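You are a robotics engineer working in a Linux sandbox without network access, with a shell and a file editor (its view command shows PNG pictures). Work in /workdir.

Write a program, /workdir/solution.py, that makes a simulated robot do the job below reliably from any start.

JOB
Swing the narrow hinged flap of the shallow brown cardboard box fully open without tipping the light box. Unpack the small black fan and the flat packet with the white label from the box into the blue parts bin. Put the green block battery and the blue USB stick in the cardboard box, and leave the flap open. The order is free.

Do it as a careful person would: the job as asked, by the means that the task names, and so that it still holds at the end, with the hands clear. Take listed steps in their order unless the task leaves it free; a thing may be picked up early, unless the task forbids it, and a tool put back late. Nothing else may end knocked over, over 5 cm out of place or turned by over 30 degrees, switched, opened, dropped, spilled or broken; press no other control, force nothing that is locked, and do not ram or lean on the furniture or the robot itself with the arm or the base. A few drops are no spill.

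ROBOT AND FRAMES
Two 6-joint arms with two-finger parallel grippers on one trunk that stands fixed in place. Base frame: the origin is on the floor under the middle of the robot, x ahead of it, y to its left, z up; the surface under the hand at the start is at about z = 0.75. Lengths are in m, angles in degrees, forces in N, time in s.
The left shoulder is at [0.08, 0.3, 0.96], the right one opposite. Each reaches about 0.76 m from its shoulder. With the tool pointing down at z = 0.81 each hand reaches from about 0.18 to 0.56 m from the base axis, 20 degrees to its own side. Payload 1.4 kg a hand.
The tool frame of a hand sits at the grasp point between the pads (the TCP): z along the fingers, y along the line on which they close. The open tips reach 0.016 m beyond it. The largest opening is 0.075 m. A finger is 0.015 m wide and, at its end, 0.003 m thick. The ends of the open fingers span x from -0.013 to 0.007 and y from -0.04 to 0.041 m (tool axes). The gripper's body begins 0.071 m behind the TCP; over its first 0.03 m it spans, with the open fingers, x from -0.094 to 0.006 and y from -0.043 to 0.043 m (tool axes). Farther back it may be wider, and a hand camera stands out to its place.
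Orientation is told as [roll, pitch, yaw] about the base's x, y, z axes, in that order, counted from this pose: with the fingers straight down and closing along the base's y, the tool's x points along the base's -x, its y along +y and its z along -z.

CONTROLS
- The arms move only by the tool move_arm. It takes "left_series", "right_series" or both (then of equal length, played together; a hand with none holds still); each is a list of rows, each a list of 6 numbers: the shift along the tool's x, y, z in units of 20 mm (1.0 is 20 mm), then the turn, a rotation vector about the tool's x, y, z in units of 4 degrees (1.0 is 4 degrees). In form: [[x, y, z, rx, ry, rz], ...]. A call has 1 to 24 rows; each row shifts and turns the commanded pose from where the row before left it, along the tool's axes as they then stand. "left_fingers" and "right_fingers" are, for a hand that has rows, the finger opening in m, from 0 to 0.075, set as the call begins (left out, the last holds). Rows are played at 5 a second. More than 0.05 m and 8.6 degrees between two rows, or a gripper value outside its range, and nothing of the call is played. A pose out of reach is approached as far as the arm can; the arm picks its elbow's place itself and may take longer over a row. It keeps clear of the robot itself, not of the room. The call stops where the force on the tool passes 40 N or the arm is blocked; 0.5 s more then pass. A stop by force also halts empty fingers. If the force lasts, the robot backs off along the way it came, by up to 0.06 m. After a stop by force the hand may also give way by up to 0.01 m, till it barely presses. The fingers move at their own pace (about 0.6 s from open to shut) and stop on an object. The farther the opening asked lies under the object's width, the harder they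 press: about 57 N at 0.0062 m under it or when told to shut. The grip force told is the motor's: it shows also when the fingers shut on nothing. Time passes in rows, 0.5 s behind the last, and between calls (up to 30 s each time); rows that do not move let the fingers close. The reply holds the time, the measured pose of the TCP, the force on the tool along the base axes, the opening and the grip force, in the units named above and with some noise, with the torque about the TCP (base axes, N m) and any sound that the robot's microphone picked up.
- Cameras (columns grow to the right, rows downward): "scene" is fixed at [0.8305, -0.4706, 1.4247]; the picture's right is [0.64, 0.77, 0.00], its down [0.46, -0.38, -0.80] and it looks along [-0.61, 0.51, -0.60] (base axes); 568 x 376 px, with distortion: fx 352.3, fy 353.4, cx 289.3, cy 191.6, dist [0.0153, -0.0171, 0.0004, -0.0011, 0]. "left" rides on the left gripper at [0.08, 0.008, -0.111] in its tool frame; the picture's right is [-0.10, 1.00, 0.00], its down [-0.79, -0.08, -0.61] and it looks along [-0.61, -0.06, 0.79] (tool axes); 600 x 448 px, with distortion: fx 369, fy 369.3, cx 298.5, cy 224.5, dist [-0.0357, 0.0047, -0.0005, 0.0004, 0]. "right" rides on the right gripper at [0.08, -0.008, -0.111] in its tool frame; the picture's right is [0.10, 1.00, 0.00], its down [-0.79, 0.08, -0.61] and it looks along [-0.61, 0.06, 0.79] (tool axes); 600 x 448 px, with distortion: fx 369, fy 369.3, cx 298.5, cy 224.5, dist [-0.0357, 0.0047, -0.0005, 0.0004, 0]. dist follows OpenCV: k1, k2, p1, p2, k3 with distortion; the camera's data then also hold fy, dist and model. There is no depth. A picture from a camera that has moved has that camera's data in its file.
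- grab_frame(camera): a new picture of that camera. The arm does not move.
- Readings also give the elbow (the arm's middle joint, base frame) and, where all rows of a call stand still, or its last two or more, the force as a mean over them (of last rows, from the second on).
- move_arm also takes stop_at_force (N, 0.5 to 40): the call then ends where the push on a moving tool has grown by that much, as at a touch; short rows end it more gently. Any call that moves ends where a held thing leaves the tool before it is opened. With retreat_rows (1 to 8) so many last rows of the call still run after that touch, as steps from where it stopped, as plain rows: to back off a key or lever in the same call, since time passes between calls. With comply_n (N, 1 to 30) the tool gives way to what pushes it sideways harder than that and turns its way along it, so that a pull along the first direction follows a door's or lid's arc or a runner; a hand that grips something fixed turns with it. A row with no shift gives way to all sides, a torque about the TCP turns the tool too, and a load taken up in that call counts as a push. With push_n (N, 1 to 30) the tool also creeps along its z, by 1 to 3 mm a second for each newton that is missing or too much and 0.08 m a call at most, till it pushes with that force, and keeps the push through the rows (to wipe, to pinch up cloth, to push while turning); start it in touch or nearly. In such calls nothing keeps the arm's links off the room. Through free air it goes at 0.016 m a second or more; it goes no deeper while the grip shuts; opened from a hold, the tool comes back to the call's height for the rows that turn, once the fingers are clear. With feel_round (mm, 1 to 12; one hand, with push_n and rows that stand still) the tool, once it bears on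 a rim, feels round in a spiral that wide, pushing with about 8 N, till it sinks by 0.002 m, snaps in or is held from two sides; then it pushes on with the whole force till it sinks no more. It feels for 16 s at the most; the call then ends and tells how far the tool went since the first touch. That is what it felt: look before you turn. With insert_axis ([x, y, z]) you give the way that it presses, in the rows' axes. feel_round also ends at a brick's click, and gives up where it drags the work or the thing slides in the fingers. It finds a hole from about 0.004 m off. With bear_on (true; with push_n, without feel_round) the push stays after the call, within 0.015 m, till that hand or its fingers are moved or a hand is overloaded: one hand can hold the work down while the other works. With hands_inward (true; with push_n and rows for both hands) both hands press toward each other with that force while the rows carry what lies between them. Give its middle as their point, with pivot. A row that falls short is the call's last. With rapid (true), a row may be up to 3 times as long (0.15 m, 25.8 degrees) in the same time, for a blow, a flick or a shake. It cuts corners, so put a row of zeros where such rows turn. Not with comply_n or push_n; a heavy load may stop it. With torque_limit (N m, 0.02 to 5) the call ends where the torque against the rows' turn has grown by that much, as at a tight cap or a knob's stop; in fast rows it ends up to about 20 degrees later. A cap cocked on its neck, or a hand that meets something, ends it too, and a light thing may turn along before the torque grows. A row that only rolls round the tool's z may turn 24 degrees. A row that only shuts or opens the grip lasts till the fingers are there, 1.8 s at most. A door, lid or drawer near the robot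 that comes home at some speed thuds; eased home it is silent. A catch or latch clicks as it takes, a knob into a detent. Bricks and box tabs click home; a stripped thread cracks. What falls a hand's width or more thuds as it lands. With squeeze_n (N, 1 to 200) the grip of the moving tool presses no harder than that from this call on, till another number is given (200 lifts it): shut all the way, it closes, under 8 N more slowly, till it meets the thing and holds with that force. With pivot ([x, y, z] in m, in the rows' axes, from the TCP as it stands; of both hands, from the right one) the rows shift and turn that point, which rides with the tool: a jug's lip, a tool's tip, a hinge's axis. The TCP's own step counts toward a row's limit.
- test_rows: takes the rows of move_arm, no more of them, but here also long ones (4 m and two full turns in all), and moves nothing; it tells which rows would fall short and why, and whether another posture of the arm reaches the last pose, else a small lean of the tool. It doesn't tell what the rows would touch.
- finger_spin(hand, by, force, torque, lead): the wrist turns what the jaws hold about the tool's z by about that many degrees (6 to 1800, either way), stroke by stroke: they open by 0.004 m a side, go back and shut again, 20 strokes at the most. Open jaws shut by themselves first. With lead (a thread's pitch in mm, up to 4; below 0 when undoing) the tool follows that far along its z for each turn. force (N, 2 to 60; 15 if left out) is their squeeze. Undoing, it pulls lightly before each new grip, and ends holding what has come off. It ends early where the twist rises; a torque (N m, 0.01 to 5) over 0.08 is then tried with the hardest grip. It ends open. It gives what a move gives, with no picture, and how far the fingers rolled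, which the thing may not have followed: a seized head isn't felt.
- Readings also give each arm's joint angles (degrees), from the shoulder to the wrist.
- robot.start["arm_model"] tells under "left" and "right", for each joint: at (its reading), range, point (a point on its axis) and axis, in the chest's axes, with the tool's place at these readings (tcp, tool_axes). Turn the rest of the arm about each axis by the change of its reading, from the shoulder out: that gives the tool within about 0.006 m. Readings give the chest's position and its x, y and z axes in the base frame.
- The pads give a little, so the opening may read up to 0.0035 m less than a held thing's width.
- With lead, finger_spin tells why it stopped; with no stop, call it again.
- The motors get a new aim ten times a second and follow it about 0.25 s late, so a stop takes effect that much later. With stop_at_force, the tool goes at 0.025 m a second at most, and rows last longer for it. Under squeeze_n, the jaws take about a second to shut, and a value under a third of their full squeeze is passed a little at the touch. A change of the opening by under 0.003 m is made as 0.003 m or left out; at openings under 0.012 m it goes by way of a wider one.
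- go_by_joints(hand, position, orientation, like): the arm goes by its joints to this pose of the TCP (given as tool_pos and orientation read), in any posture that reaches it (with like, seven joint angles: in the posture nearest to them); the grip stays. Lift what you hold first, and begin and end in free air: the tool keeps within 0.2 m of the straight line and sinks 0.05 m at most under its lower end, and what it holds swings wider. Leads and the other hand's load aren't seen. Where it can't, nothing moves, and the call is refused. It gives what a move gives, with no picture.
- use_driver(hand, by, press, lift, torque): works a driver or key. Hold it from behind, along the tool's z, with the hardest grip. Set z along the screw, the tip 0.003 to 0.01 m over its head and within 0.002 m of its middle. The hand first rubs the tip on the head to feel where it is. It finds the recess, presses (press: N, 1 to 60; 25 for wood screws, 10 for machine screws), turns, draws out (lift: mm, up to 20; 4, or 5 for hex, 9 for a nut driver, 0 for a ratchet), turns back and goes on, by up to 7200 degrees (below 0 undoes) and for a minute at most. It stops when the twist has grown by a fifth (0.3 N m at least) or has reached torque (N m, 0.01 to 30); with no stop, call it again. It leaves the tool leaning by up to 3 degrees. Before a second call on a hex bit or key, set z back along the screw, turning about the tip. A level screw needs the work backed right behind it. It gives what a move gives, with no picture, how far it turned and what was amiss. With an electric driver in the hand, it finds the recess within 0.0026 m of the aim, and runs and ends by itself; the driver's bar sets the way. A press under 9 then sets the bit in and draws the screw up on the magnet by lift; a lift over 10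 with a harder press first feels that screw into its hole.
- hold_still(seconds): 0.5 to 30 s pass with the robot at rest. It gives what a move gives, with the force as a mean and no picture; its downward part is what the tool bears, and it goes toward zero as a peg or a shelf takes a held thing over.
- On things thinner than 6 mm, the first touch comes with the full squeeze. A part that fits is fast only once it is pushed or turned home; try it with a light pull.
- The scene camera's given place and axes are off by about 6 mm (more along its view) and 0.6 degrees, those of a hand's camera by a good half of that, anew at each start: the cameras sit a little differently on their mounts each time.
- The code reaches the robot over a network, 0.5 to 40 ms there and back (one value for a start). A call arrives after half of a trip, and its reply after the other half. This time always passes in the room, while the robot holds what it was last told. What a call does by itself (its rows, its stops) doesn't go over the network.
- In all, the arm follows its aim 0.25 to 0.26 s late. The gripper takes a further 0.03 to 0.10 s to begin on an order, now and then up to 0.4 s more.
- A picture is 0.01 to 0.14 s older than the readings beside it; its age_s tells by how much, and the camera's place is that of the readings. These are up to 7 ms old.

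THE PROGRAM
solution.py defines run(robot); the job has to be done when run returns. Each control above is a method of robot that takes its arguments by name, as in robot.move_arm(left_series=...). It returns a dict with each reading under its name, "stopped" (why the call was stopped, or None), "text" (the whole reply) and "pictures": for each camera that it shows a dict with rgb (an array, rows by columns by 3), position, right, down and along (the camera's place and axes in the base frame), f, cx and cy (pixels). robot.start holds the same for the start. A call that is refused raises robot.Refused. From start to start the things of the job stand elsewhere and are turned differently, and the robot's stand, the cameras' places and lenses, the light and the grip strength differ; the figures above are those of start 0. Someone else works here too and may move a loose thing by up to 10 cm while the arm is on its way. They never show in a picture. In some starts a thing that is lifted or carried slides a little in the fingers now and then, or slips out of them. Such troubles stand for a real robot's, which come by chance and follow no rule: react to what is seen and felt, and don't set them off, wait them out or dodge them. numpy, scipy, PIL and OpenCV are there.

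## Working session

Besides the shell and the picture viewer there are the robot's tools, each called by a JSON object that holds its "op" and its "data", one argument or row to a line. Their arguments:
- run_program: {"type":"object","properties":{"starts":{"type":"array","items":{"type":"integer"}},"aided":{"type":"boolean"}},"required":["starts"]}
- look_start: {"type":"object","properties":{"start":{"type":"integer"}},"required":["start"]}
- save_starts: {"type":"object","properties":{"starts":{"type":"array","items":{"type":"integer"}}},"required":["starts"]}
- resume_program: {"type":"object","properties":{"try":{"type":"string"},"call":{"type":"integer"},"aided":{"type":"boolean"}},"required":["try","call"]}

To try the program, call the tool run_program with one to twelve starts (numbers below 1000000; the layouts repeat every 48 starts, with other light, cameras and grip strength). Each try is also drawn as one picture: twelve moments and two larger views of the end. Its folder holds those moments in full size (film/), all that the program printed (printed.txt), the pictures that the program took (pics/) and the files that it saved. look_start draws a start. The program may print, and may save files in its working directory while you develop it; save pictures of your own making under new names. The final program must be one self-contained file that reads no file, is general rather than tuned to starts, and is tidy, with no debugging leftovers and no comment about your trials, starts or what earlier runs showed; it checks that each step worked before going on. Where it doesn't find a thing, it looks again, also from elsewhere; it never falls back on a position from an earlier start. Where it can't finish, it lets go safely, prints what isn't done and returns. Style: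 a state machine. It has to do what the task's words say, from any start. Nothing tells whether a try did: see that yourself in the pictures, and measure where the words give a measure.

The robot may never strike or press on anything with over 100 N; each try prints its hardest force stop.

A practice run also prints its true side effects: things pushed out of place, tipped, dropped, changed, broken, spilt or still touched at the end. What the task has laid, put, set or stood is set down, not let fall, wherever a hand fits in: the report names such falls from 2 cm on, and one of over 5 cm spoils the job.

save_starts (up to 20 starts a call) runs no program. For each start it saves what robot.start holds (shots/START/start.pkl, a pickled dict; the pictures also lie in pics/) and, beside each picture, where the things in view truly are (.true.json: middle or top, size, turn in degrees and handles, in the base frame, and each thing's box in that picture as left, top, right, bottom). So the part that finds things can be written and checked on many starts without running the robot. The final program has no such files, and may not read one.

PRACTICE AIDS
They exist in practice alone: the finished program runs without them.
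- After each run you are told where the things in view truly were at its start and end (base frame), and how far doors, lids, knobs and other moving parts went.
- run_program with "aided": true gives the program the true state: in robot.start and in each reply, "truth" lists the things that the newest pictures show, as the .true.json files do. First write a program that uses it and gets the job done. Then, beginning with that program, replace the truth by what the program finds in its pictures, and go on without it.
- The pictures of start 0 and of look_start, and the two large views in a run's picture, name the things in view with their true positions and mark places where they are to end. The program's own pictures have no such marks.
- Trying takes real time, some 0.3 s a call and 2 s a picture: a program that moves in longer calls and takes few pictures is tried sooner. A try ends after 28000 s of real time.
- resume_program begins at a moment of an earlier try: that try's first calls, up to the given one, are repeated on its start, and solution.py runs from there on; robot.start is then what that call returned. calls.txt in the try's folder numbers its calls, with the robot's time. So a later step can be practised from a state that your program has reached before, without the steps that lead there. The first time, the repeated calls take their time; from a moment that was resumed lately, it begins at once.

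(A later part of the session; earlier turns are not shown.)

```bash
cd /workdir && ls && wc -l src/* && cat src/f_bench.py
```

```text
__pycache__
dev
pics
runs
shots
solution.py
src
src_bak_1130
src_bak_1340
start0
v
  186 src/a_geometry.py
   96 src/b_view.py
  221 src/c_calibration.py
  230 src/d_finding.py
  157 src/e_hands.py
  152 src/f_bench.py
  325 src/g_planning.py
  504 src/h_job.py
 1871 total
# ---------------------------------------------------------------- what stands on the bench

GOALS = {"fan": "bin", "packet": "bin", "battery": "box", "stick": "box"}
WALLS = {"box": (0.007, 0.0075), "bin": (0.011, 0.007)}         # thickness at the ends and at the sides
SURE = {"box": 0.25, "bin": 0.35, "fan": 0.5, "packet": 0.5, "battery": 0.5, "stick": 0.45}      # least scores
MOVED = 0.015                   # less than this may be the error of a view


def padded(name, block):
    """An item with what sticks out of its coloured body: the plug, at either end, or the terminals."""
    extra = {"stick": 0.014, "battery": 0.003}.get(name, 0.0)
    return block.grown(extra * (block.size == block.size.max()))


class Bench:
    """Where the things are, as last seen."""

    def __init__(self):
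        self.things = {}
        self.lost = {}                  # where things were last, that are no longer there
        self.flap = FLAP_SHUT
        self.backdrop = []
        self.grid = Grid(*BENCH, 0.003)
        self.bare = np.zeros(self.grid.size[::-1], np.float32)      # 1 bare wood, -1 cluttered, 0 not seen

    def mark_backdrop(self):
        """Keep-out space behind the flap, which the upright computer and its leads take."""
        computer = self.things["box"].part([-0.0675, -0.271, 0.154], [0.405, 0.104, 0.34], spin(rad(17)))
        self.backdrop = [computer, computer.part([0.22, 0, -0.065], [0.04, 0.1, 0.21])]

    def walls(self, name):
        block, (end, side) = self.things[name], WALLS[name]
        length, width, height = block.size
        return ([block.part([sign * (length - end) / 2, 0, 0], [end, width, height]) for sign in (-1, 1)]
                + [block.part([0, sign * (width - side) / 2, 0], [length, side, height]) for sign in (-1, 1)])

    def flap_shut(self):
        return self.flap < FLAP_OPEN - rad(15)

    def flap_block(self):
        axes, width = turn([self.flap, 0, 0]), FLAP_ENDS[:, 1].max()
        return self.things["box"].part(HINGE + axes[:, 1] * width / 2, [BOX_SIZE[0], width, 0.003], axes)

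    def obstacles(self, *but):
        blocks = list(self.backdrop)
        for name, block in self.things.items():
            if name not in but:
                blocks += self.walls(name) if name in WALLS else [padded(name, block)]
        if "box" in self.things and not {"box", "flap"} & set(but):
            blocks.append(self.flap_block())
        return blocks

    def container(self, point):
        """The name of the container that stands under a point, or None."""
        return next((name for name in WALLS if name in self.things and self.things[name].covers(point)), None)

    def floor(self, point):
        return TABLE + FLOOR * bool(self.container(point))

    def stowed(self, name):
        """Whether an item lies wholly in its container."""
        item, container = self.things.get(name), self.things.get(GOALS[name])
        return bool(item and container and container.covers(item.corners(), 0.002).all())

    def screens(self, name):
        """What may hide a thing in a picture."""
        blocks = self.obstacles(name, *[other for other in ITEMS if name in WALLS])
        return blocks + ROBOT

    def search(self, name, views, last, within=0.115):
        """The best fit of a thing in the views, near its last place or anywhere, and its score."""
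        screens, near = self.screens(name), last and last.centre
        if name == "box":
            return find_box(views, near, within, last and last.yaw)
        if name == "bin":
            return find_upright(views, "blue", BIN_SIZE, TABLE, screens, near, within)
        colour, sizes = ITEMS[name]
        if colour == "blue" and "bin" in self.things:       # in a picture it would run into the bin
            views = [view.without(self.things["bin"].grown(0.004)) for view in views]
        foot = self.floor(near) if last else TABLE
        looks = [(sizes[0], True)] * (name == "fan") + [(size, False) for size in sizes]
        fits = [find_upright(views, colour, size, foot, screens, near, within, hub) for size, hub in looks]
        usual = tuple(last.size) if last else sizes[0]
        best = int(np.argmax([score + 0.1 * (size == usual) + 0.08 * hub for (_, score), (size, hub) in zip(fits, looks)]))
        place, (size, hub) = fits[best][0].centre, looks[best]
        if self.floor(place) != foot:
            return find_upright(views, colour, size, self.floor(place), screens, place, 0.008, hub)
        return fits[best]

    def search_box(self, view):
        """The box in one view, where nothing is known yet. It is easiest to find around the packet."""
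        packet, score = self.search("packet", [view], None)
        fit = find_box([view], packet.centre, 0.08) if score > SURE["packet"] else (None, 0.0)
        return fit if fit[1] > 0.25 else max(fit, find_box([view]), key=lambda one: one[1])

    def refit(self, name, views):
        """Search from the last place, where a move has to fit clearly better than staying put."""
        last = self.things.get(name)
        block, score = self.search(name, views, last)
        if last and norm(block.centre - last.centre) > MOVED:
            stay = self.search(name, views, last, 0.01)
            if score < max(stay[1] + 0.15, SURE[name] + 0.1):
                return stay
        return block, score

    def locate(self, name, views, anywhere=False, doubt=0.0):
        """Update a thing's place from the views, and tell whether it was seen."""
        block, score = self.refit(name, views)
        if score < SURE[name] - doubt and name in self.things and anywhere:
            block, score = self.search(name, views, None)
        if score >= SURE[name] - doubt:
            self.things[name] = block
        return score >= SURE[name] - doubt

    def notice_move(self, name, views):
        """Update a thing's place only if it is clearly no longer there, and tell whether so."""
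        block, score = self.refit(name, views)
        moved = score > SURE[name] and norm(block.centre - self.things[name].centre) > MOVED
        if moved:
            self.things[name] = block
        return moved

    def locate_covered_fan(self, views):
        """Under the shut flap only the fan's place along the hinge shows; take it to reach back to the wall."""
        box, size = self.things["box"], ITEMS["fan"][1][0]
        fan, score = find_upright(views, "dark", size, TABLE + FLOOR, self.walls("box"), box.centre, 0.06)
        if score > 0.25:
            place = box.world([box.local(fan.centre)[0], HINGE[1] + WALLS["box"][1] + size[1] / 2, 0])
            self.things["fan"] = Block.upright(place, box.yaw, size, TABLE + FLOOR)

    def slide_box(self, place):
        """Note that the box has been slid to this place, with all that is in it."""
        box = self.things["box"]
        for name, block in self.things.items():
            if box.covers(block.centre):
                self.things[name] = place.part(box.local(block.centre), block.size, box.axes.T @ block.axes)

    def lose(self, name):
        if name in self.things:
            self.lost[name] = self.things.pop(name).centre

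    def note_clutter(self, view):
        seen = visible(view, self.grid, TABLE, [block.grown(0.006) for block in self.obstacles() + ROBOT])
        seen &= norm(self.grid.points(TABLE) - view.position) < 1.5 * (view.position[2] - TABLE)
        self.bare[seen] = 2 * self.grid.warp(view, colour_map(view, "wood"), TABLE)[seen] - 1

    def room(self, points, unseen_counts):
        """Level distance of points from clutter."""
        free = ndimage.median_filter(self.bare, 3) > (0.2 if unseen_counts else -0.2)
        return lookup(ndimage.distance_transform_edt(free) * self.grid.step, self.grid.pixel(points))
```

```bash
cd /workdir && cat src/h_job.py
```

```text
# ---------------------------------------------------------------- the job

SQUEEZE = 30            # N, on an item
WALL_SQUEEZE = 15       # N, on the box's wall
ATTEMPTS = 5            # failures allowed for each part of the job
MOST_STATES = 150       # the job ends after so many steps, whatever happens
RELAY = 8.0             # the cost of handing an item over by way of the bench


class Job:
    """The state machine: each state is a method that returns the next one."""

    def __init__(self, robot):
        self.robot = robot
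        self.troubles = Trouble, robot.Refused, ValueError, cv2.error       # the last two: a fit without a solution
        self.left, self.right = Hand(robot, "left"), Hand(robot, "right")
        self.bench = Bench()
        self.random = np.random.default_rng(0)
        self.tones = {"scene": [], "left": [], "right": []}
        self.scene_pose = None
        self.first_box = None           # where the box stood before the hands touched it
        self.surveyed = False
        self.failures = dict.fromkeys(["survey", "flap", *ITEMS], 0)
        self.relays = dict.fromkeys(ITEMS, 0)
        self.dropped = set()            # items that fell, and have not been set down since
        self.task = "survey"
        self.grasp = self.goal = self.release = None
        self.hidden = False             # the item is in its place, but the hand cannot see it on its way down
        self.shifts = self.inspections = 0

    def run(self):
        state = self.survey
        for _ in range(MOST_STATES):
            try:
                state = state()
            except self.troubles as trouble:
                print(f"{self.task}: {trouble}")
                self.failures[self.task] += 1
                state = self.recover if self.failures[self.task] < 2 * ATTEMPTS else None
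            if state is None:
                break
        self.leave()

    # ------------------------------------------------------------ looking

    def toned(self, view):
        """Give a view the bench's colour, as its camera has seen it so far."""
        tones, wood = self.tones[view.camera], woody(view) & view.usable
        if wood.mean() > 0.03:
            tones.append(np.median(view.log[wood], 0))
        view.bench = np.median(tones or [np.log([190, 155, 115])], 0).astype(np.float32)
        return view

    def overview(self):
        view = View(self.robot.grab_frame(camera="scene")["pictures"]["scene"], "scene")
        view.position, view.axes = self.scene_pose or view.told
        for hand in (self.left, self.right):
            for block in hand.blocks(hand.now, margin=0):
                view.usable &= ~view.silhouette(block.corners())
        return self.toned(view)

    def look(self, hand):
        return self.toned(hand.picture())

    def look_at(self, point, hand=None, **wishes):
        """A picture of a point by this hand, or by the nearest that can; None if there is no such view."""
        for hand in [hand] if hand else sorted((self.left, self.right), key=lambda one: norm(one.base - point)):
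            other = self.other(hand)
            angles = plan_view(hand, point, self.bench.obstacles() + other.blocks(other.rest()), self.random, **wishes)
            if angles is not None:
                self.park(other)
                self.travel(hand, angles)
                return self.look(hand)
        return None

    def watch(self, *but):
        """A picture by the scene camera, in which to notice whether something has been moved meanwhile."""
        view = self.overview()
        for name in sorted(set(self.bench.things) - set(but)):
            self.bench.notice_move(name, [view])
        return view

    def find(self, name):
        """Look for a thing where it was, where the scene camera sees it, and then all over the bench."""
        bench = self.bench
        view = name in bench.things and self.look_at(bench.things[name].centre)
        if view and bench.locate(name, [view]):
            return
        bench.lose(name)
        for hand in (self.left, self.right):
            self.park(hand)
        places = [bench.lost[name]] if name in bench.lost else []
        places.append(bench.search(name, [self.overview()], None)[0].centre)
        places += [bench.things[other].centre for other in WALLS if other in bench.things]
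        places += list(combinations([0.33, 0.5], [-0.35, -0.17, 0.0, 0.17, 0.35], [TABLE]))
        for place in places:
            view = self.look_at(place)
            if view and bench.locate(name, [view], doubt=-0.1):
                return
        raise Trouble(f"the {name} is nowhere to be seen")

    # ------------------------------------------------------------ moving

    def other(self, hand):
        return self.left if hand is self.right else self.right

    def move(self, hand, path, step=0.04, **options):
        stopped = hand.follow(path, step, **options)
        if stopped:
            raise Trouble(f"the {hand.name} hand was stopped: {stopped}")

    def travel(self, hand, angles):
        if np.abs(angles - hand.now).max() > rad(1):
            other = self.other(hand)
            path, gaps = plan_route(hand, angles, self.bench.obstacles() + other.blocks(other.now), self.random)
            self.move(hand, path, np.clip(gaps + 0.005, 0.012, 0.04))
            if hand.miss(angles) > 0.025:
                raise Trouble(f"the {hand.name} hand was held up on its way")
            hand.anchor()

    def park(self, hand):
        if np.abs(hand.rest() - hand.now).max() > rad(8):
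            self.travel(hand, hand.rest())

    def rise(self, hand, height):
        """Straight up to this height."""
        position, axes = hand.pose(hand.now)
        if position[2] < height:
            way = np.linspace(position, [*position[:2], height], 8)[1:]
            path = hand.leaning(way, np.array([axes] * len(way)))
            hand.follow(path[hand.slack(path) > 0], 0.015)

    def lower(self, hand, path):
        """The last steps down to a hold. The arm is soft, so what is in the way holds it up: tells by how much."""
        hand.anchor()
        self.move(hand, path[LOW:0:-1], 0.008)
        if hand.above(path[1]) < 0.009:
            self.move(hand, path[:1], 0.003)
        return hand.above(path[0])

    def press(self, hand, angles):
        """If the hand hangs a little above these angles, go down again by as much."""
        if 0.002 < hand.above(angles) < 0.009:
            hand.anchor(1.0)
            self.move(hand, [angles], 0.003)

    def let_go(self, hand):
        """Set the held item down right below the hand."""
        position, axes = hand.pose(hand.now)
        drop = (position + hand.held.corners() @ axes.T)[:, 2].min() - TABLE
        for way in np.linspace(position, position - drop * UP, int(drop / 0.02) + 2)[1:]:
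            angles = hand.leaning(way, axes)
            if hand.slack(angles) < 0 or hand.follow([angles], 0.005) or hand.above(angles) > 0.009:
                break
        hand.fingers(min(OPEN, hand.width + 0.012))
        hand.held = None
        self.rise(hand, position[2])

    # ------------------------------------------------------------ states

    def survey(self):
        """Find the box in the scene picture, and take the hands out of the way."""
        bench = self.bench
        self.rise(self.left, 0.95)
        views = [self.overview()]
        if self.failures["survey"]:
            across = self.left.pose(self.left.rest())[0] * [1.4, -0.25, 0] + TABLE * UP
            views += filter(None, [self.look(self.right), self.look_at(across, self.left, distance=0.45)])
        box, score = max((bench.search_box(view) for view in views), key=lambda fit: fit[1])
        if score < 0.2:
            raise Trouble("the box is not to be seen")
        bench.things["box"] = box
        bench.mark_backdrop()
        self.right.heading = box.yaw + rad(8)       # alongside the computer
        bench.locate("bin", views[:1], doubt=0.1)
        for hand in (self.left, self.right):
            self.park(hand)
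        view = self.overview()
        for name in ("bin", "battery", "stick"):
            bench.locate(name, [view], anywhere=True, doubt=0.1)
        return self.calibrate

    def calibrate(self):
        """Look over the bench from many postures, and learn from that where the hands truly are."""
        bench, hands = self.bench, (self.right, self.left)
        box = bench.things["box"]
        between = box.world([0, 0.19, -0.015])
        bin_, battery, stick = (bench.things[name].centre if name in bench.things else between
                                for name in ("bin", "battery", "stick"))
        sights = ([box.centre, between, box.centre, battery, bin_, stick, box.centre, box.centre],
                  [bin_, between, bin_, stick, bin_, battery, between])
        views = []
        for hand, points in zip(hands, sights):
            for point in points:
                unlike = [view.angles for view in views if view.camera == hand.name]
                distance = 0.36 if point is bin_ else 0.31
                out = (point - hand.base) * [1, 1, 0]
                point = point - out * max(0, 1 - 0.52 / norm(out))
                views += filter(None, [self.look_at(point, hand, distance=distance, unlike=unlike)])
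            self.park(hand)
        scene = self.overview()
        for hand in hands:
            hand.mount = hand.told_mount
            seat_camera(hand, [view for view in views if view.camera == hand.name])
        if not Calibration(hands, [scene] + views).run(box):
            raise Trouble("too few points agree between the pictures")
        self.scene_pose = scene.position, scene.axes
        box, score = find_box([view for view in views if view.camera == "right"], box.centre)
        if score < SURE["box"]:
            raise Trouble("the box is not where the scene picture showed it")
        moved = norm(box.centre - bench.things["box"].centre) > 0.04
        bench.things["box"] = self.first_box = box
        if not moved:
            bench.mark_backdrop()
        for name in ("bin", "packet", "battery", "stick"):
            if not bench.locate(name, views, anywhere=True):
                bench.lose(name)
        bench.locate_covered_fan([view for view in views if view.camera == "right"])
        for view in views:
            bench.note_clutter(view)
        self.surveyed = True
        return self.choose

    def undone(self):
        return (["flap"] if self.bench.flap_shut() else []) + [name for name in ITEMS if not self.bench.stowed(name)]

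    def open_tasks(self):
        """What is still worth trying. An item that fell into its container is taken up and set down, too."""
        tasks = sorted(self.dropped) + self.undone()
        return [task for task in tasks if self.failures[task] < ATTEMPTS and not (task == "fan" and self.bench.flap_shut())]

    def choose(self):
        """Take up the first open task, the flap before all; one that has failed twice lets the others go ahead."""
        tasks = self.open_tasks()
        if not tasks:
            return self.inspect
        self.task = "flap" if "flap" in tasks else min(tasks, key=lambda task: self.failures[task] // 2)
        return self.open_flap if self.task == "flap" else self.approach

    def look_at_flap(self, tilt):
        """A picture of the box from above, tilted by this much to face the hinge."""
        box = self.bench.things["box"]
        return self.look_at(box.world(HINGE / 2), self.right, toward=box.axes @ [0, np.sin(tilt), np.cos(tilt)])

    def see_box(self):
        """A picture from above in which the box has been located."""
        for _ in range(3):
            view = self.look_at_flap(rad(-4))
            if view and self.bench.locate("box", [view]):
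                return view
            self.park(self.right)
            self.bench.locate("box", [self.overview()], anywhere=True)
        raise Trouble("the box is not to be seen")

    def open_flap(self):
        """Slip the shut fingertips under the flap's edge, and take it round the hinge to its stop."""
        bench, hand = self.bench, self.right
        view = self.see_box()
        bench.locate("packet", [view])
        bench.locate_covered_fan([view])
        if self.box_is_cramped():
            return self.shift_box
        path, _ = plan_flap(hand, bench, self.left)
        if path is None:
            raise Trouble("the flap is out of reach")
        hand.fingers(0.0, squeeze_n=SQUEEZE)
        self.travel(hand, path[0])
        if bench.notice_move("box", [self.look(hand), self.overview()]):
            raise Trouble("the box has been moved")
        self.move(hand, path[1:3], 0.015)
        hand.anchor()
        for steps in (path[2:4], path[4:5]):
            self.move(hand, steps, 0.005)
            if hand.miss(steps[-1]) > 0.009:
                raise Trouble("the fingers met something under the flap")
        self.move(hand, path[5:18], 0.007)
        self.press(hand, path[17])
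        self.move(hand, path[18:], 0.02)
        bench.flap = FLAP_OPEN
        hand.fingers(OPEN)
        return self.check_flap

    def box_is_cramped(self):
        return self.shifts < 5 and not clear_of_robot(self.bench, [self.bench.things["box"]], 0.004)[0]

    def shift_box(self):
        """The box lies partly under the robot's own beam: take it by its front wall and slide it a little."""
        bench, hand = self.bench, self.right
        self.shifts += 1
        before, after = plan_shift(hand, bench, self.first_box, self.left)
        hand.fingers(before.opening)
        self.travel(hand, before.path[-1])
        if bench.notice_move("box", [self.look(hand)]):
            raise Trouble("the box has been moved")
        self.move(hand, before.path[:LOW - 1:-1], 0.015)
        if self.lower(hand, before.path) > 0.009:
            raise Trouble("the fingers met something on the way down")
        hand.fingers(0.0, squeeze_n=WALL_SQUEEZE)
        if not hand.shut:
            self.move(hand, after.path[:1], 0.004)
            bench.slide_box(after.item)
        hand.fingers(after.opening)
        self.rise(hand, 0.88)
        hand.fingers(OPEN)
        return self.open_flap if bench.flap_shut() else self.check_flap

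    def check_flap(self):
        bench, before = self.bench, self.bench.things["box"]
        views = list(filter(None, [self.see_box(), self.look_at_flap(rad(35))]))
        stayed = norm(bench.things["box"].centre - before.centre) < MOVED
        bench.flap = flap_angle(views, bench.things["box"], 0.75 * stayed)
        if bench.flap_shut():
            raise Trouble(f"it stands at {np.degrees(bench.flap):.0f} degrees")
        for name in ("fan", "packet"):
            if not bench.stowed(name) and not bench.locate(name, views):
                bench.lose(name)
        return self.shift_box if self.box_is_cramped() else self.choose

    def plan(self):
        """Settle which hand takes the item, how, and whether to its container or to the other hand; if any can."""
        name, options = self.task, []
        for goal, extra in ((GOALS[name], 0.0), (None, RELAY * (1 + 2 * self.relays[name]))):
            for hand in (self.right, self.left):
                if min([cost for cost, _, _ in options], default=np.inf) > extra + 2:
                    grasp, cost = plan_transfer(hand, self.bench, name, goal, self.other(hand))
                    options.append((cost + extra, grasp, goal))
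        _, self.grasp, self.goal = min(options, key=lambda option: option[0])
        return bool(self.grasp and (self.goal or self.relays[name] < 3 and not self.bench.stowed(name)))

    def correct_grasp(self, doubt):
        """Look at the item and fit the grasp to it; False if it has been moved, or is gone."""
        name, old, bench = self.task, self.grasp, self.bench
        view = self.look(old.hand)
        if not bench.locate(name, [view], doubt=doubt) and not self.hidden:
            self.rise(old.hand, 0.93)
            self.find(name)
            self.hidden = norm(bench.things[name].centre - old.item.centre) < MOVED
            return False
        bench.note_clutter(view)
        grasps = plan_grasps(old.hand, bench, name, self.other(old.hand))
        self.grasp = min(grasps, key=lambda new: new.cost + 25 * norm(new.path[0] - old.path[0]), default=old)
        return bool(grasps) and norm(self.grasp.path[0] - old.path[0]) < rad(15) and norm(
            self.grasp.item.centre - old.item.centre) < 0.02

    def approach(self):
        """Bring a hand over the item, looking from above and again from close by."""
        for name in (self.task, GOALS[self.task]):
            if name not in self.bench.things:
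                self.find(name)
        self.hidden = False
        for _ in range(4):
            if self.task not in self.open_tasks():
                return self.choose
            for hand in (self.left, self.right):
                self.rise(hand, 0.87)
            if not self.plan():
                self.dropped.discard(self.task)
                return self.choose if self.bench.stowed(self.task) else self.drag
            hand = self.grasp.hand
            self.park(self.other(hand))
            hand.fingers(self.grasp.opening)
            self.travel(hand, self.grasp.path[-1])
            self.watch(self.task)
            if self.correct_grasp(0.0):
                self.move(hand, self.grasp.path[:LOW - 1:-1], 0.02, **{f"{hand.name}_fingers": self.grasp.opening})
                if self.correct_grasp(0.1):
                    return self.pick
        raise Trouble("it does not stay where it was seen")

    def drag(self):
        """No hand can take the item where it lies: set the shut fingertips on it, and draw it into the open."""
        bench, name = self.bench, self.task
        holds, _ = min((plan_drag(hand, bench, name, self.other(hand)) for hand in (self.right, self.left)),
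                       key=lambda option: option[1])
        if holds is None:
            bench.lose(name)
            raise Trouble("no hand reaches it")
        before, after = holds
        hand = before.hand
        self.park(self.other(hand))
        hand.fingers(0.0, squeeze_n=SQUEEZE)
        self.travel(hand, before.path[-1])
        self.move(hand, before.path[:LOW - 1:-1], 0.015)
        if self.lower(hand, before.path) > 0.012:
            raise Trouble("the fingers met something on the way down")
        self.move(hand, after.path[:1], 0.004)
        self.move(hand, after.path[1:], 0.015)
        hand.fingers(OPEN)
        self.failures[name] += 1
        self.find(name)
        return self.approach

    def pick(self):
        grasp, hand = self.grasp, self.grasp.hand
        self.lower(hand, grasp.path)
        self.press(hand, grasp.path[0])
        if hand.above(grasp.path[0]) > 0.007:
            raise Trouble("the fingers met something on the way down")
        hand.fingers(0.0, squeeze_n=SQUEEZE)
        if not -0.007 < hand.width - np.abs(grasp.held.axes[1]) @ grasp.held.size < 0.005:
            hand.fingers(grasp.opening)
            raise Trouble("the fingers missed it")
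        position, axes = hand.pose(hand.now)
        hand.held = replace(grasp.held, centre=axes.T @ (grasp.item.centre - position) * [1, 0, 1])
        del self.bench.things[self.task]
        self.move(hand, grasp.path[1:], 0.015)
        return self.carry

    def plan_place(self):
        """Settle where the held item goes: if its container has no room for this hold, onto the bench."""
        hand = self.grasp.hand
        if hand.shut:
            raise Trouble("it slipped out of the fingers")
        for goal in dict.fromkeys([self.goal, None]):
            release = plan_release(hand, self.bench, self.task, self.grasp.item.size, hand.held, goal, self.other(hand))
            if release:
                self.goal, self.release = goal, release
                return
        raise Trouble("there is no room to set it down")

    def carry(self):
        """Bring the item over its place, and make sure of that place."""
        hand, bench = self.grasp.hand, self.bench
        self.plan_place()
        for _ in range(3):
            goal, before = self.goal, dict(bench.things)
            self.travel(hand, self.release.path[-1])
            scene, view = self.watch(), self.look(hand)
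            if goal:
                bench.locate(goal, [view, scene])
            bench.note_clutter(view)
            self.plan_place()
            if self.goal == goal and (not goal or norm(bench.things[goal].centre - before[goal].centre) < MOVED):
                break
        return self.place

    def place(self):
        release, hand, name = self.release, self.release.hand, self.task
        self.travel(hand, release.path[-1])
        self.move(hand, release.path[:LOW - 1:-1], 0.012)
        held_up = self.lower(hand, release.path)
        if hand.shut:
            raise Trouble("it slipped out of the fingers")
        if held_up > (0.032 if self.failures[name] else 0.022):     # if it has slid in the fingers, it touches early
            raise Trouble("it met something on the way down")
        hand.fingers(release.opening)
        hand.held = None
        self.bench.things[name] = release.item
        self.relays[name] += not self.goal
        self.dropped.discard(name)
        self.move(hand, release.path[1:], 0.015)
        hand.fingers(OPEN)
        view = self.look(hand)
        if self.goal:
            self.bench.notice_move(self.goal, [view, self.overview()])
        if not self.bench.locate(name, [view]):
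            self.find(name)
        return self.approach

    def recover(self):
        """Get clear after trouble, and go on with what is in the hand, or look again."""
        reply = self.robot.hold_still(seconds=1.0)
        for hand in (self.left, self.right):
            hand.read(reply)
            if hand.held and hand.shut:
                self.bench.lost[self.task] = np.array([*hand.pose(hand.now)[0][:2], TABLE])
                self.dropped.add(self.task)
                hand.held = None
            self.rise(hand, 0.93)
            if hand.held:
                if self.failures[self.task] >= ATTEMPTS:
                    self.goal = None
                return self.carry
            if hand.width < OPEN - 0.002:
                hand.fingers(OPEN)
        if not self.surveyed:
            return self.survey if self.failures["survey"] < ATTEMPTS else None
        return self.choose

    def inspect(self):
        """Look into both containers once more, and take up again whatever is amiss."""
        bench = self.bench
        self.inspections += 1
        for container in WALLS:
            view = container in bench.things and self.look_at(bench.things[container].centre)
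            for name in [container] + [name for name in ITEMS if GOALS[name] == container]:
                if view and not bench.locate(name, [view]) and name in ITEMS:
                    bench.lose(name)
        return self.choose if self.open_tasks() and self.inspections < 4 else None

    def leave(self):
        for hand in (self.left, self.right):
            try:
                if hand.held:
                    self.let_go(hand)
                self.park(hand)
            except self.troubles as trouble:
                print(f"the {hand.name} hand stays where it is: {trouble}")
        undone = self.undone()
        print("not done: " + ", ".join(undone) if undone else "done")


def run(robot):
    Job(robot).run()
```

```bash
cd /workdir && cat src/g_planning.py
```

```text
# ---------------------------------------------------------------- planning

OVER_CLUTTER = TABLE + 0.06     # the hands travel above this
RISES = np.array([0.0, 0.012, 0.025, 0.04, 0.06, 0.085, 0.11])      # steps from a hold up to its hover pose
DEEP_RISES = np.array([0.0, 0.012, 0.025, 0.04, 0.07, 0.11, 0.15])
LOW = 3                         # the step at which the hand takes its last look
WALL_OPENING = 0.034            # of the fingers, to take the box by a wall
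DRAG = 0.04                     # an item that cannot be taken is drawn this far at a time


def crowding(gap):
    """The cost of coming this near to something."""
    return np.where(gap > 0.002, 0.5 * (np.maximum(0.015 - gap, 0) / 0.004) ** 2, np.inf)


def strain(hand, paths):
    """The cost of joints near their ends, for each path."""
    slack = hand.slack(paths).min(-1)
    return np.where(slack > rad(1.5), (np.maximum(rad(5) - slack, 0) / rad(3)) ** 2, np.inf)


def cheapest(costs, rest, bound=np.inf, batch=40):
    """The index and sum of the least cost, where the dearly computed rest is only added as long as it can matter."""
    order, best = np.argsort(costs), (None, bound)
    for start in range(0, min(len(order), 30 * batch), batch):
        chosen = order[start:start + batch]
        chosen = chosen[costs[chosen] < best[1] - 0.1]
        if not len(chosen):
            break
        totals = costs[chosen] + rest(chosen)
        if totals.min() < best[1]:
            best = chosen[totals.argmin()], totals.min()
    return best


def path_gaps(hand, paths, *others, **more):
    return hand.gaps(paths.reshape(-1, 6), *others, **more).reshape(paths.shape[:-1])


def plan_route(hand, goal, blocks, random):
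    """Angles along a free way to the goal, and the gap at each."""
    def trace(bends, count):
        share = np.linspace(0, 1, count)[:, None]
        waves = np.sin(np.pi * share * np.arange(1, bends.shape[-2] + 1))
        return hand.now + share * (goal - hand.now) + waves @ bends

    def gaps(paths):
        return path_gaps(hand, paths, blocks, hand.width, hand.held, OVER_CLUTTER)

    def clear(path, least, slope):
        """Whether the path keeps this gap, but for tight ends that it leaves at this slope."""
        gap = gaps(path)
        gone = np.r_[0, np.cumsum(norm(np.diff(hand.pose(path)[0], axis=0)))]
        from_ends = np.minimum(gap[0] + slope * gone, gap[-1] + slope * (gone[-1] - gone)) - 0.006
        return (gap >= np.minimum(least, from_ends)).all() and hand.slack(path[3:]).min() > -rad(1)

    bends, spread = np.zeros((3, 6)), np.outer([1, 0.5, 0.3], rad([10, 14, 14, 14, 8, 14]))
    if not clear(trace(bends, 40), 0.02, 0.3):
        for _ in range(14):
            tries = bends + spread * random.normal(size=(48, 3, 6)) * (np.arange(48) > 0)[:, None, None]
            paths = trace(tries, 18)
            trouble = (np.maximum(0.04 - gaps(paths), 0) / 0.01) ** 2 + 300 * np.maximum(rad(2) - hand.slack(paths), 0)
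            costs = (norm(np.diff(paths, axis=1)) * (1 + trouble[:, 1:] + trouble[:, :-1])).sum(1) + trouble.max(1)
            elite = tries[np.argsort(costs)[:7]]
            bends, spread = elite.mean(0), 0.45 * spread + 0.55 * elite.std(0)
    path = trace(bends, 40)
    if not clear(path, 0.006, 0.1):
        raise Trouble(f"no free way for the {hand.name} hand")
    return path[1:], gaps(path[1:])


def plan_view(hand, target, blocks, random, distance=0.3, toward=UP, unlike=()):
    """Angles from which the camera sees a point well, above the fingers; if asked, far from earlier ones."""
    count = 600
    heading = np.arctan2(*(target - hand.base)[1::-1])
    lean = np.c_[random.normal(0, rad(16), (count, 2)), np.zeros(count)]
    axes = turn(lean) @ spin(heading + random.uniform(-2.1, 2.1, count)) @ DOWN
    sight = axes @ (hand.mount[1] @ [0, -0.28, 0.96])
    eyes = target - sight * distance * random.uniform(0.9, 1.15, (count, 1))
    angles = hand.angles(eyes - axes @ hand.mount[0], axes)
    costs = strain(hand, angles[:, None]) + 0.3 * norm(np.nan_to_num(angles - hand.now))
    costs += (norm(sight + toward) / rad(28 if len(unlike) else 16)) ** 2
    for earlier in unlike:
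        costs += 2 * np.exp(-norm(np.nan_to_num(angles - earlier) / rad([20, 30, 40, 30, 22, 60])) ** 2 / 2)

    def rest(chosen):
        ray = np.linspace(eyes[chosen], target, 14, axis=1)[:, :-2]
        hidden = np.any([(block.distance(ray) < 0.012).any(1) for block in blocks + ROBOT], 0)
        return 6 * hidden + crowding(hand.gaps(angles[chosen], blocks, hand.width, hand.held, OVER_CLUTTER) - 0.025)

    index, _ = cheapest(costs, rest)
    return None if index is None else angles[index]


@dataclass
class Hold:
    """A pose at which a hand takes or leaves an item, with the way up from it."""
    hand: Hand
    path: np.ndarray
    opening: float
    item: Block             # the item where it rests
    held: Block             # the item in the tool frame
    cost: float


def ways_up(hand, positions, axes, deep):
    """Paths from these poses up to hover poses: straight up, and outside the bin then back along the fingers."""
    rises = (DEEP_RISES if deep else RISES)[:, None]
    back = 0 if deep else np.maximum(rises - 0.025, 0)
    paths = hand.leaning(positions[:, None] + (rises - back) * UP - back * axes[:, None, :, 2], axes[:, None])
    paths[:, 0] = hand.angles(positions, axes)
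    return paths


def plan_grasps(hand, bench, name, other):
    """For each side and lean of the fingers, the best hold on an item; cheapest first."""
    item, blocks = bench.things[name], bench.obstacles(name) + other.blocks(other.rest())
    bulk, holds = padded(name, item), []
    for quarter, pitch in itertools.product(range(4), rad([0, -10, 10, -20, 20, -30, 30, -40])):
        length, width = item.size[[quarter % 2, 1 - quarter % 2]]
        if bulk.size[1 - quarter % 2] > 0.062:
            continue
        level = spin(item.yaw + quarter * np.pi / 2)
        skews = rad([0, -10, 10, -20, 20] if width < 0.03 else [0])     # a narrow item turns in as the fingers shut
        side, skew, shift = combinations(rad([0, -4, 4, -8, 8, -13, 13]), skews, [0, -0.2, 0.2]).T
        axes = level @ spin(skew) @ turn(np.outer(side, [1, 0, 0])) @ turn([0, pitch, 0]) @ DOWN
        awkward = (pitch / rad(16)) ** 2 + (side / rad(7)) ** 2 + np.abs(skew) / rad(3) + 30 * shift ** 2
        for spare, cost in ((0.026, 0.0), (0.013, 1.5)):
            opening = min(OPEN, width + spare)
            lowest = item.foot + 0.0015 + opening / 2 * np.abs(np.sin(side)) + 0.006 * abs(np.sin(pitch))
            depth = np.minimum(item.foot + item.size[2] - lowest, 0.02)
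            middle = item.centre + np.outer(shift * length, level[:, 0]) + np.outer(item.size[2] - depth, UP) / 2
            positions = middle + axes[..., 2] * (depth / 2 / -axes[:, 2, 2] - TIP)[:, None] + 0.001 * axes[..., 0]
            paths = ways_up(hand, positions, axes, bench.container(item.centre) == "bin")
            costs = cost + awkward + strain(hand, paths) + 0.5 * (width > length)
            costs[width / np.cos(skew) + 0.012 * np.abs(np.tan(skew)) > opening - 0.01] = np.inf
            bite = depth - width / 2 * np.abs(np.sin(side))         # of the higher fingertip
            costs += np.where(bite > 0.004, 0.02 / np.maximum(bite, 0.004), np.inf)
            tips = positions[:, None] + combinations([0], [-opening / 2, opening / 2], [TIP]) @ axes.transpose(0, 2, 1)
            costs += 3 * ramp(bench.room(tips, False).min(1), 0.009, -0.008) * (item.foot < TABLE + FLOOR / 2)
            index, total = cheapest(costs, lambda chosen: crowding(
                path_gaps(hand, paths[chosen], blocks, opening).min(1)), batch=7)
            if index is not None:
                offset = axes[index].T @ (item.centre - positions[index])
                held = Block(offset * [1, 0, 1], (level @ turn([0, pitch, 0]) @ DOWN).T @ item.axes, bulk.size)
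                holds.append(Hold(hand, paths[index], opening, item, held, total))
            if total < cost + 4 or opening == OPEN and width + 0.013 > OPEN - 0.004:
                break
    return sorted(holds, key=lambda hold: hold.cost)


def spots(bench, name, goal, receiver):
    """Places and turns for an item in a container, or on free bench within the receiver's reach; and their costs."""
    others = [padded(other, block) for other, block in bench.things.items() if other != name]
    if goal:
        container = bench.things[goal]
        places = container.world(combinations(np.linspace(-0.075, 0.075, 11), [-0.03, -0.015, 0, 0.015, 0.03], [0]))
        yaws = container.yaw + rad(np.arange(0, 360, 15 if goal == "bin" else 30))
        costs = (container.local(places)[:, 1] / 0.05) ** 2
        if goal == "bin" and not any(bench.stowed(other) for other in GOALS if other != name and GOALS[other] == goal):
            costs += 3 * ramp(np.abs(container.local(places)[:, 0]), 0.035, -0.04)      # leave room for the next
        others = [block for block in others if block.size[0] < 0.1]
    else:
        places = Grid([0.22, -0.3], [0.58, 0.3], 0.02).points(TABLE).reshape(-1, 3)
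        room = np.min([bench.room(places, True)] + [block.distance(places) for block in others], 0)
        costs = np.where(room > 0.045, (np.maximum(0.085 - room, 0) / 0.02) ** 2, np.inf)
        costs += (np.maximum(norm((places - receiver.base)[:, :2]) - 0.45, 0) / 0.035) ** 2
        if "bin" in bench.things:
            costs += (np.maximum(0.15 - bench.things["bin"].distance(places), 0) / 0.04) ** 2
        best = np.argsort(costs)[:50]
        places, costs, yaws = places[best], costs[best], rad(np.arange(0, 360, 30))
    for block in others:
        costs = costs + (np.maximum(0.05 - block.distance(places * [1, 1, 0] + TABLE * UP), 0) / 0.02) ** 2
    place, yaw = combinations(np.arange(len(places)), yaws).T
    return places[place.astype(int), :2], yaw, costs[place.astype(int)]


def plan_release(hand, bench, name, body, held, goal, other, bound=np.inf):
    """The best hold at which to set down an item held like this, in a container or for the other hand."""
    blocks = bench.obstacles(name) + other.blocks(other.rest())
    places, yaws, costs = spots(bench, name, goal, other)
    tilts = rad([0, 4] if held.size[2] > held.size[1] else [0, 5, 10])
    places, yaws = np.tile(places, (len(tilts), 1)), np.tile(yaws, len(tilts))
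    tilt, costs = np.repeat(tilts, len(costs)), np.tile(costs, len(tilts))
    across = np.cross(np.c_[places - hand.base[:2], 0 * tilt], UP)
    rests = turn(across * (tilt / norm(across))[:, None]) @ spin(yaws)
    axes = rests @ held.axes.T
    floor = TABLE + FLOOR * bool(goal)
    middles = np.c_[places, floor + np.abs(rests[:, 2]) @ held.size / 2]
    positions = middles - axes @ held.centre
    opening = min(OPEN, np.abs(held.axes[1]) @ held.size + 0.011)
    tips = positions[:, None] + combinations([-0.006, 0.006], [-opening / 2, opening / 2], [TIP]) @ axes.transpose(0, 2, 1)
    positions[:, 2] += np.maximum(floor - tips[..., 2].min(1), -0.002)       # a little too deep, to touch for sure
    angles = hand.angles(positions, axes)
    costs = costs + (tilt / rad(6)) ** 2 + strain(hand, angles[:, None])
    if hand.held:                   # of like places, keep to the one that the hand is over
        costs += 0.5 * np.minimum(norm(np.nan_to_num(angles - hand.now)[:, [0, 5]] * [12, 3]), 1)

    def rest(chosen):
        paths = ways_up(hand, positions[chosen], axes[chosen], goal == "bin")
        total = strain(hand, paths)
        good = np.isfinite(total)
        if good.any():
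            total[good] += crowding(path_gaps(hand, paths[good], blocks, opening, held).min(1))
        return total

    inside = np.ones(len(costs), bool)
    if goal:
        corners = middles[:, None] + (CUBE * held.size) @ rests.transpose(0, 2, 1)
        inside = bench.things[goal].covers(corners, -0.013).all(1)
        if goal == "bin":           # the fingers' broad ends have to fit in as well
            broad = combinations([-0.094, 0.006], [-opening / 2 - 0.025, opening / 2 + 0.025], [-0.054])
            inside &= bench.things[goal].covers(positions[:, None] + broad @ axes.transpose(0, 2, 1), -0.008).all(1)
    index, total = cheapest(np.where(inside, costs, np.inf), rest, bound)
    if index is None:
        return None
    path = ways_up(hand, positions[[index]], axes[[index]], goal == "bin")[0]
    return Hold(hand, path, opening, Block.upright(places[index], yaws[index], body, floor), held, total)


def plan_transfer(hand, bench, name, goal, other):
    """The cheapest pair of holds that takes an item to a container, or into the other hand's reach."""
    best, bound = None, np.inf
    for grasp in plan_grasps(hand, bench, name, other)[:10]:
        if grasp.cost < bound - 0.3:
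            release = plan_release(hand, bench, name, grasp.item.size, grasp.held, goal, other, bound - grasp.cost)
            if release:
                best, bound = grasp, grasp.cost + release.cost
    return best, bound


def plan_drag(hand, bench, name, other):
    """Holds of the shut fingertips on an item's top, before and after drawing it toward open space; and their cost."""
    item, blocks = bench.things[name], bench.obstacles(name) + other.blocks(other.rest())
    container = bench.container(item.centre)
    if container:
        way = (bench.things[container].centre - item.centre)[:2]
    else:
        places, _, costs = spots(bench, name, None, hand)
        way = places[np.argmin(costs + norm(places - item.centre[:2]) / 0.03)] - item.centre[:2]
    ends = item, replace(item, centre=item.centre + np.r_[way, 0] * DRAG / max(norm(way), DRAG))
    leans = combinations(*[rad([0, -10, 10, -20, 20, -30, 30])] * 2, [0])
    leans = np.repeat(leans[norm(leans) < rad(33)], 12, 0)
    axes = turn(leans) @ spin(rad(30 * np.arange(len(leans)))) @ DOWN
    tops = [end.centre + (item.size[2] / 2 - 0.004) * UP for end in ends]           # a little too deep, to press
    paths = [ways_up(hand, top - TIP * axes[..., 2], axes, container == "bin") for top in tops]
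    costs = strain(hand, paths[0]) + strain(hand, paths[1]) + (norm(leans) / rad(16)) ** 2
    index, total = cheapest(costs, lambda chosen: sum(
        crowding(path_gaps(hand, path[chosen], blocks, 0.0).min(1)) for path in paths))
    if index is None:
        return None, total
    return [Hold(hand, path[index], 0.0, end, None, total) for path, end in zip(paths, ends)], total


def flap_stroke(along, lean, last_lean):
    """Places of the shut fingers' tips in the box's frame, and their lean toward its middle, that swing the flap."""
    width = np.interp(along, *FLAP_ENDS.T)
    radius = width - 0.011
    dip = [(width + 0.045, 0.085), (width + 0.025, 0.04), (width + 0.012, 0.005), (width + 0.008, -0.013),
           (radius, -0.013), (radius, 0.0)]
    swing = np.linspace(rad(20), FLAP_OPEN, 12)
    arc = np.c_[np.cos(swing), np.sin(swing)] * radius + np.outer(ramp(swing, rad(160), rad(60)), [0, 0.002])
    away = arc[-1] + [[0, 0.02], [0.01, 0.06], [0.03, 0.11]]
    section = np.vstack([dip, arc, away])
    leans = np.interp(np.r_[[0] * len(dip), swing, [np.inf] * len(away)], rad([70, 190]), [lean, last_lean])
    return HINGE + np.c_[np.full(len(section), along), section], leans


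def plan_flap(hand, bench, other):
    """Angles that slip the fingertips under the flap's edge and swing it over; and their cost."""
    box, blocks = bench.things["box"], bench.obstacles("flap") + other.blocks(other.rest())
    strokes = combinations(np.arange(-0.08, 0.071, 0.01), rad([45, 38]), rad([15, 28]))
    turns = combinations(rad([0, -12, 12, -24, 24, -33, 33]), rad([0, 20, -20, 180, 200, 160]))
    tips, leans = (np.repeat(part, len(turns), 0) for part in zip(*[flap_stroke(*stroke) for stroke in strokes]))
    (along, lean, last_lean), (pitch, roll) = np.repeat(strokes, len(turns), 0).T, np.tile(turns, (len(strokes), 1)).T
    axes = box.axes @ turn(leans[..., None] * [-1, 0, 0]) @ (turn(np.outer(pitch, [0, 1, 0])) @ spin(roll) @ DOWN)[:, None]
    positions = box.world(tips) - TIP * axes[..., 2]
    paths = hand.angles(positions, axes)
    costs = strain(hand, paths[:, 1:-2]) + ((along - 0.05) / 0.08) ** 2 + (pitch / rad(16)) ** 2
    costs += 2 * (lean < rad(40)) + (last_lean > rad(20)) + 10 * np.sin(roll) ** 2
    costs[axes[:, 0, :, 0] @ box.axes[:, 1] > 0.01] = np.inf         # the fingers' broad side must not face the flap
    free = np.ix_(np.isfinite(costs), [0, -2, -1])
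    paths[free] = hand.leaning(positions[free], axes[free])
    index, total = cheapest(costs + strain(hand, paths), lambda chosen: crowding(
        path_gaps(hand, paths[chosen][:, np.r_[:6, 9:21:3, 17]], blocks, 0.0, floor=TABLE).min(1)), batch=24)
    return (None if index is None else paths[index]), total


def clear_of_robot(bench, places, margin):
    """For each place of the box, whether the robot's beam leaves room to swing the flap or, later, to take the fan."""
    box, fan = bench.things["box"], bench.things.get("fan")
    if bench.flap_shut():
        edges = np.array([flap_edge(angle) for angle in rad(np.arange(20, 161, 10))])
        needed = np.linspace(edges[:, 0], edges[:, 1], 30).reshape(-1, 3)
    elif fan and box.covers(fan.centre):
        needed = box.local(fan.centre) + spin(rad(np.arange(0, 360, 5))) @ [0.053, 0, 0.06]
    else:
        return np.ones(len(places), bool)
    beam = ROBOT[0].grown([margin, margin, 0.003])
    return np.array([beam.distance(place.world(needed)).min() > 0 for place in places])


def plan_shift(hand, bench, first, other):
    """Holds on the box's front wall, before and after the least slide from its first place that brings it clear."""
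    box, span = bench.things["box"], np.arange(-0.035, 0.036, 0.005)
    moves = combinations(span, span, rad(np.arange(-21, 22, 3)))
    moves = moves[norm(moves[:, :2]) < 0.036]
    places = [first.part(move * [1, 1, 0], box.size, axes) for move, axes in zip(moves, spin(moves[:, 2]))]
    corner = HINGE + [BOX_SIZE[0] / 2, 0, 0]            # a lead runs through the flap here, and is dragged along
    costs = (norm(moves[:, :2]) / 0.04) ** 2 + (moves[:, 2] / rad(22)) ** 2
    costs += (norm([place.world(corner) - first.world(corner) for place in places]) / 0.02) ** 2
    goal = places[np.argmin(costs + 100 * ~clear_of_robot(bench, places, 0.016 if bench.flap_shut() else 0.01))]
    along, pitch, roll = combinations([0.02, 0.04, 0.06], rad([0, -15, 15]), [0, np.pi]).T
    grips = np.c_[along, np.full((len(along), 2), (box.size[1:] - [WALLS["box"][1], 0]) / 2)]
    tool = turn(np.outer(pitch, [0, 1, 0])) @ spin(roll) @ DOWN
    paths = [ways_up(hand, block.world(grips), block.axes @ tool, False) for block in (box, goal)]
    blocks = bench.obstacles() + other.blocks(other.rest())
    costs = strain(hand, paths[0]) + strain(hand, paths[1]) + (pitch / rad(15)) ** 2 + norm(paths[0][:, 0] - hand.now) / 2
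    index, _ = cheapest(np.nan_to_num(costs, nan=np.inf), lambda chosen: crowding(
        path_gaps(hand, paths[0][chosen], blocks, WALL_OPENING).min(1)))
    if index is None:
        raise Trouble("the box cannot be slid clear of the robot")
    return [Hold(hand, path[index], WALL_OPENING, block, None, 0.0) for path, block in zip(paths, (box, goal))]
```

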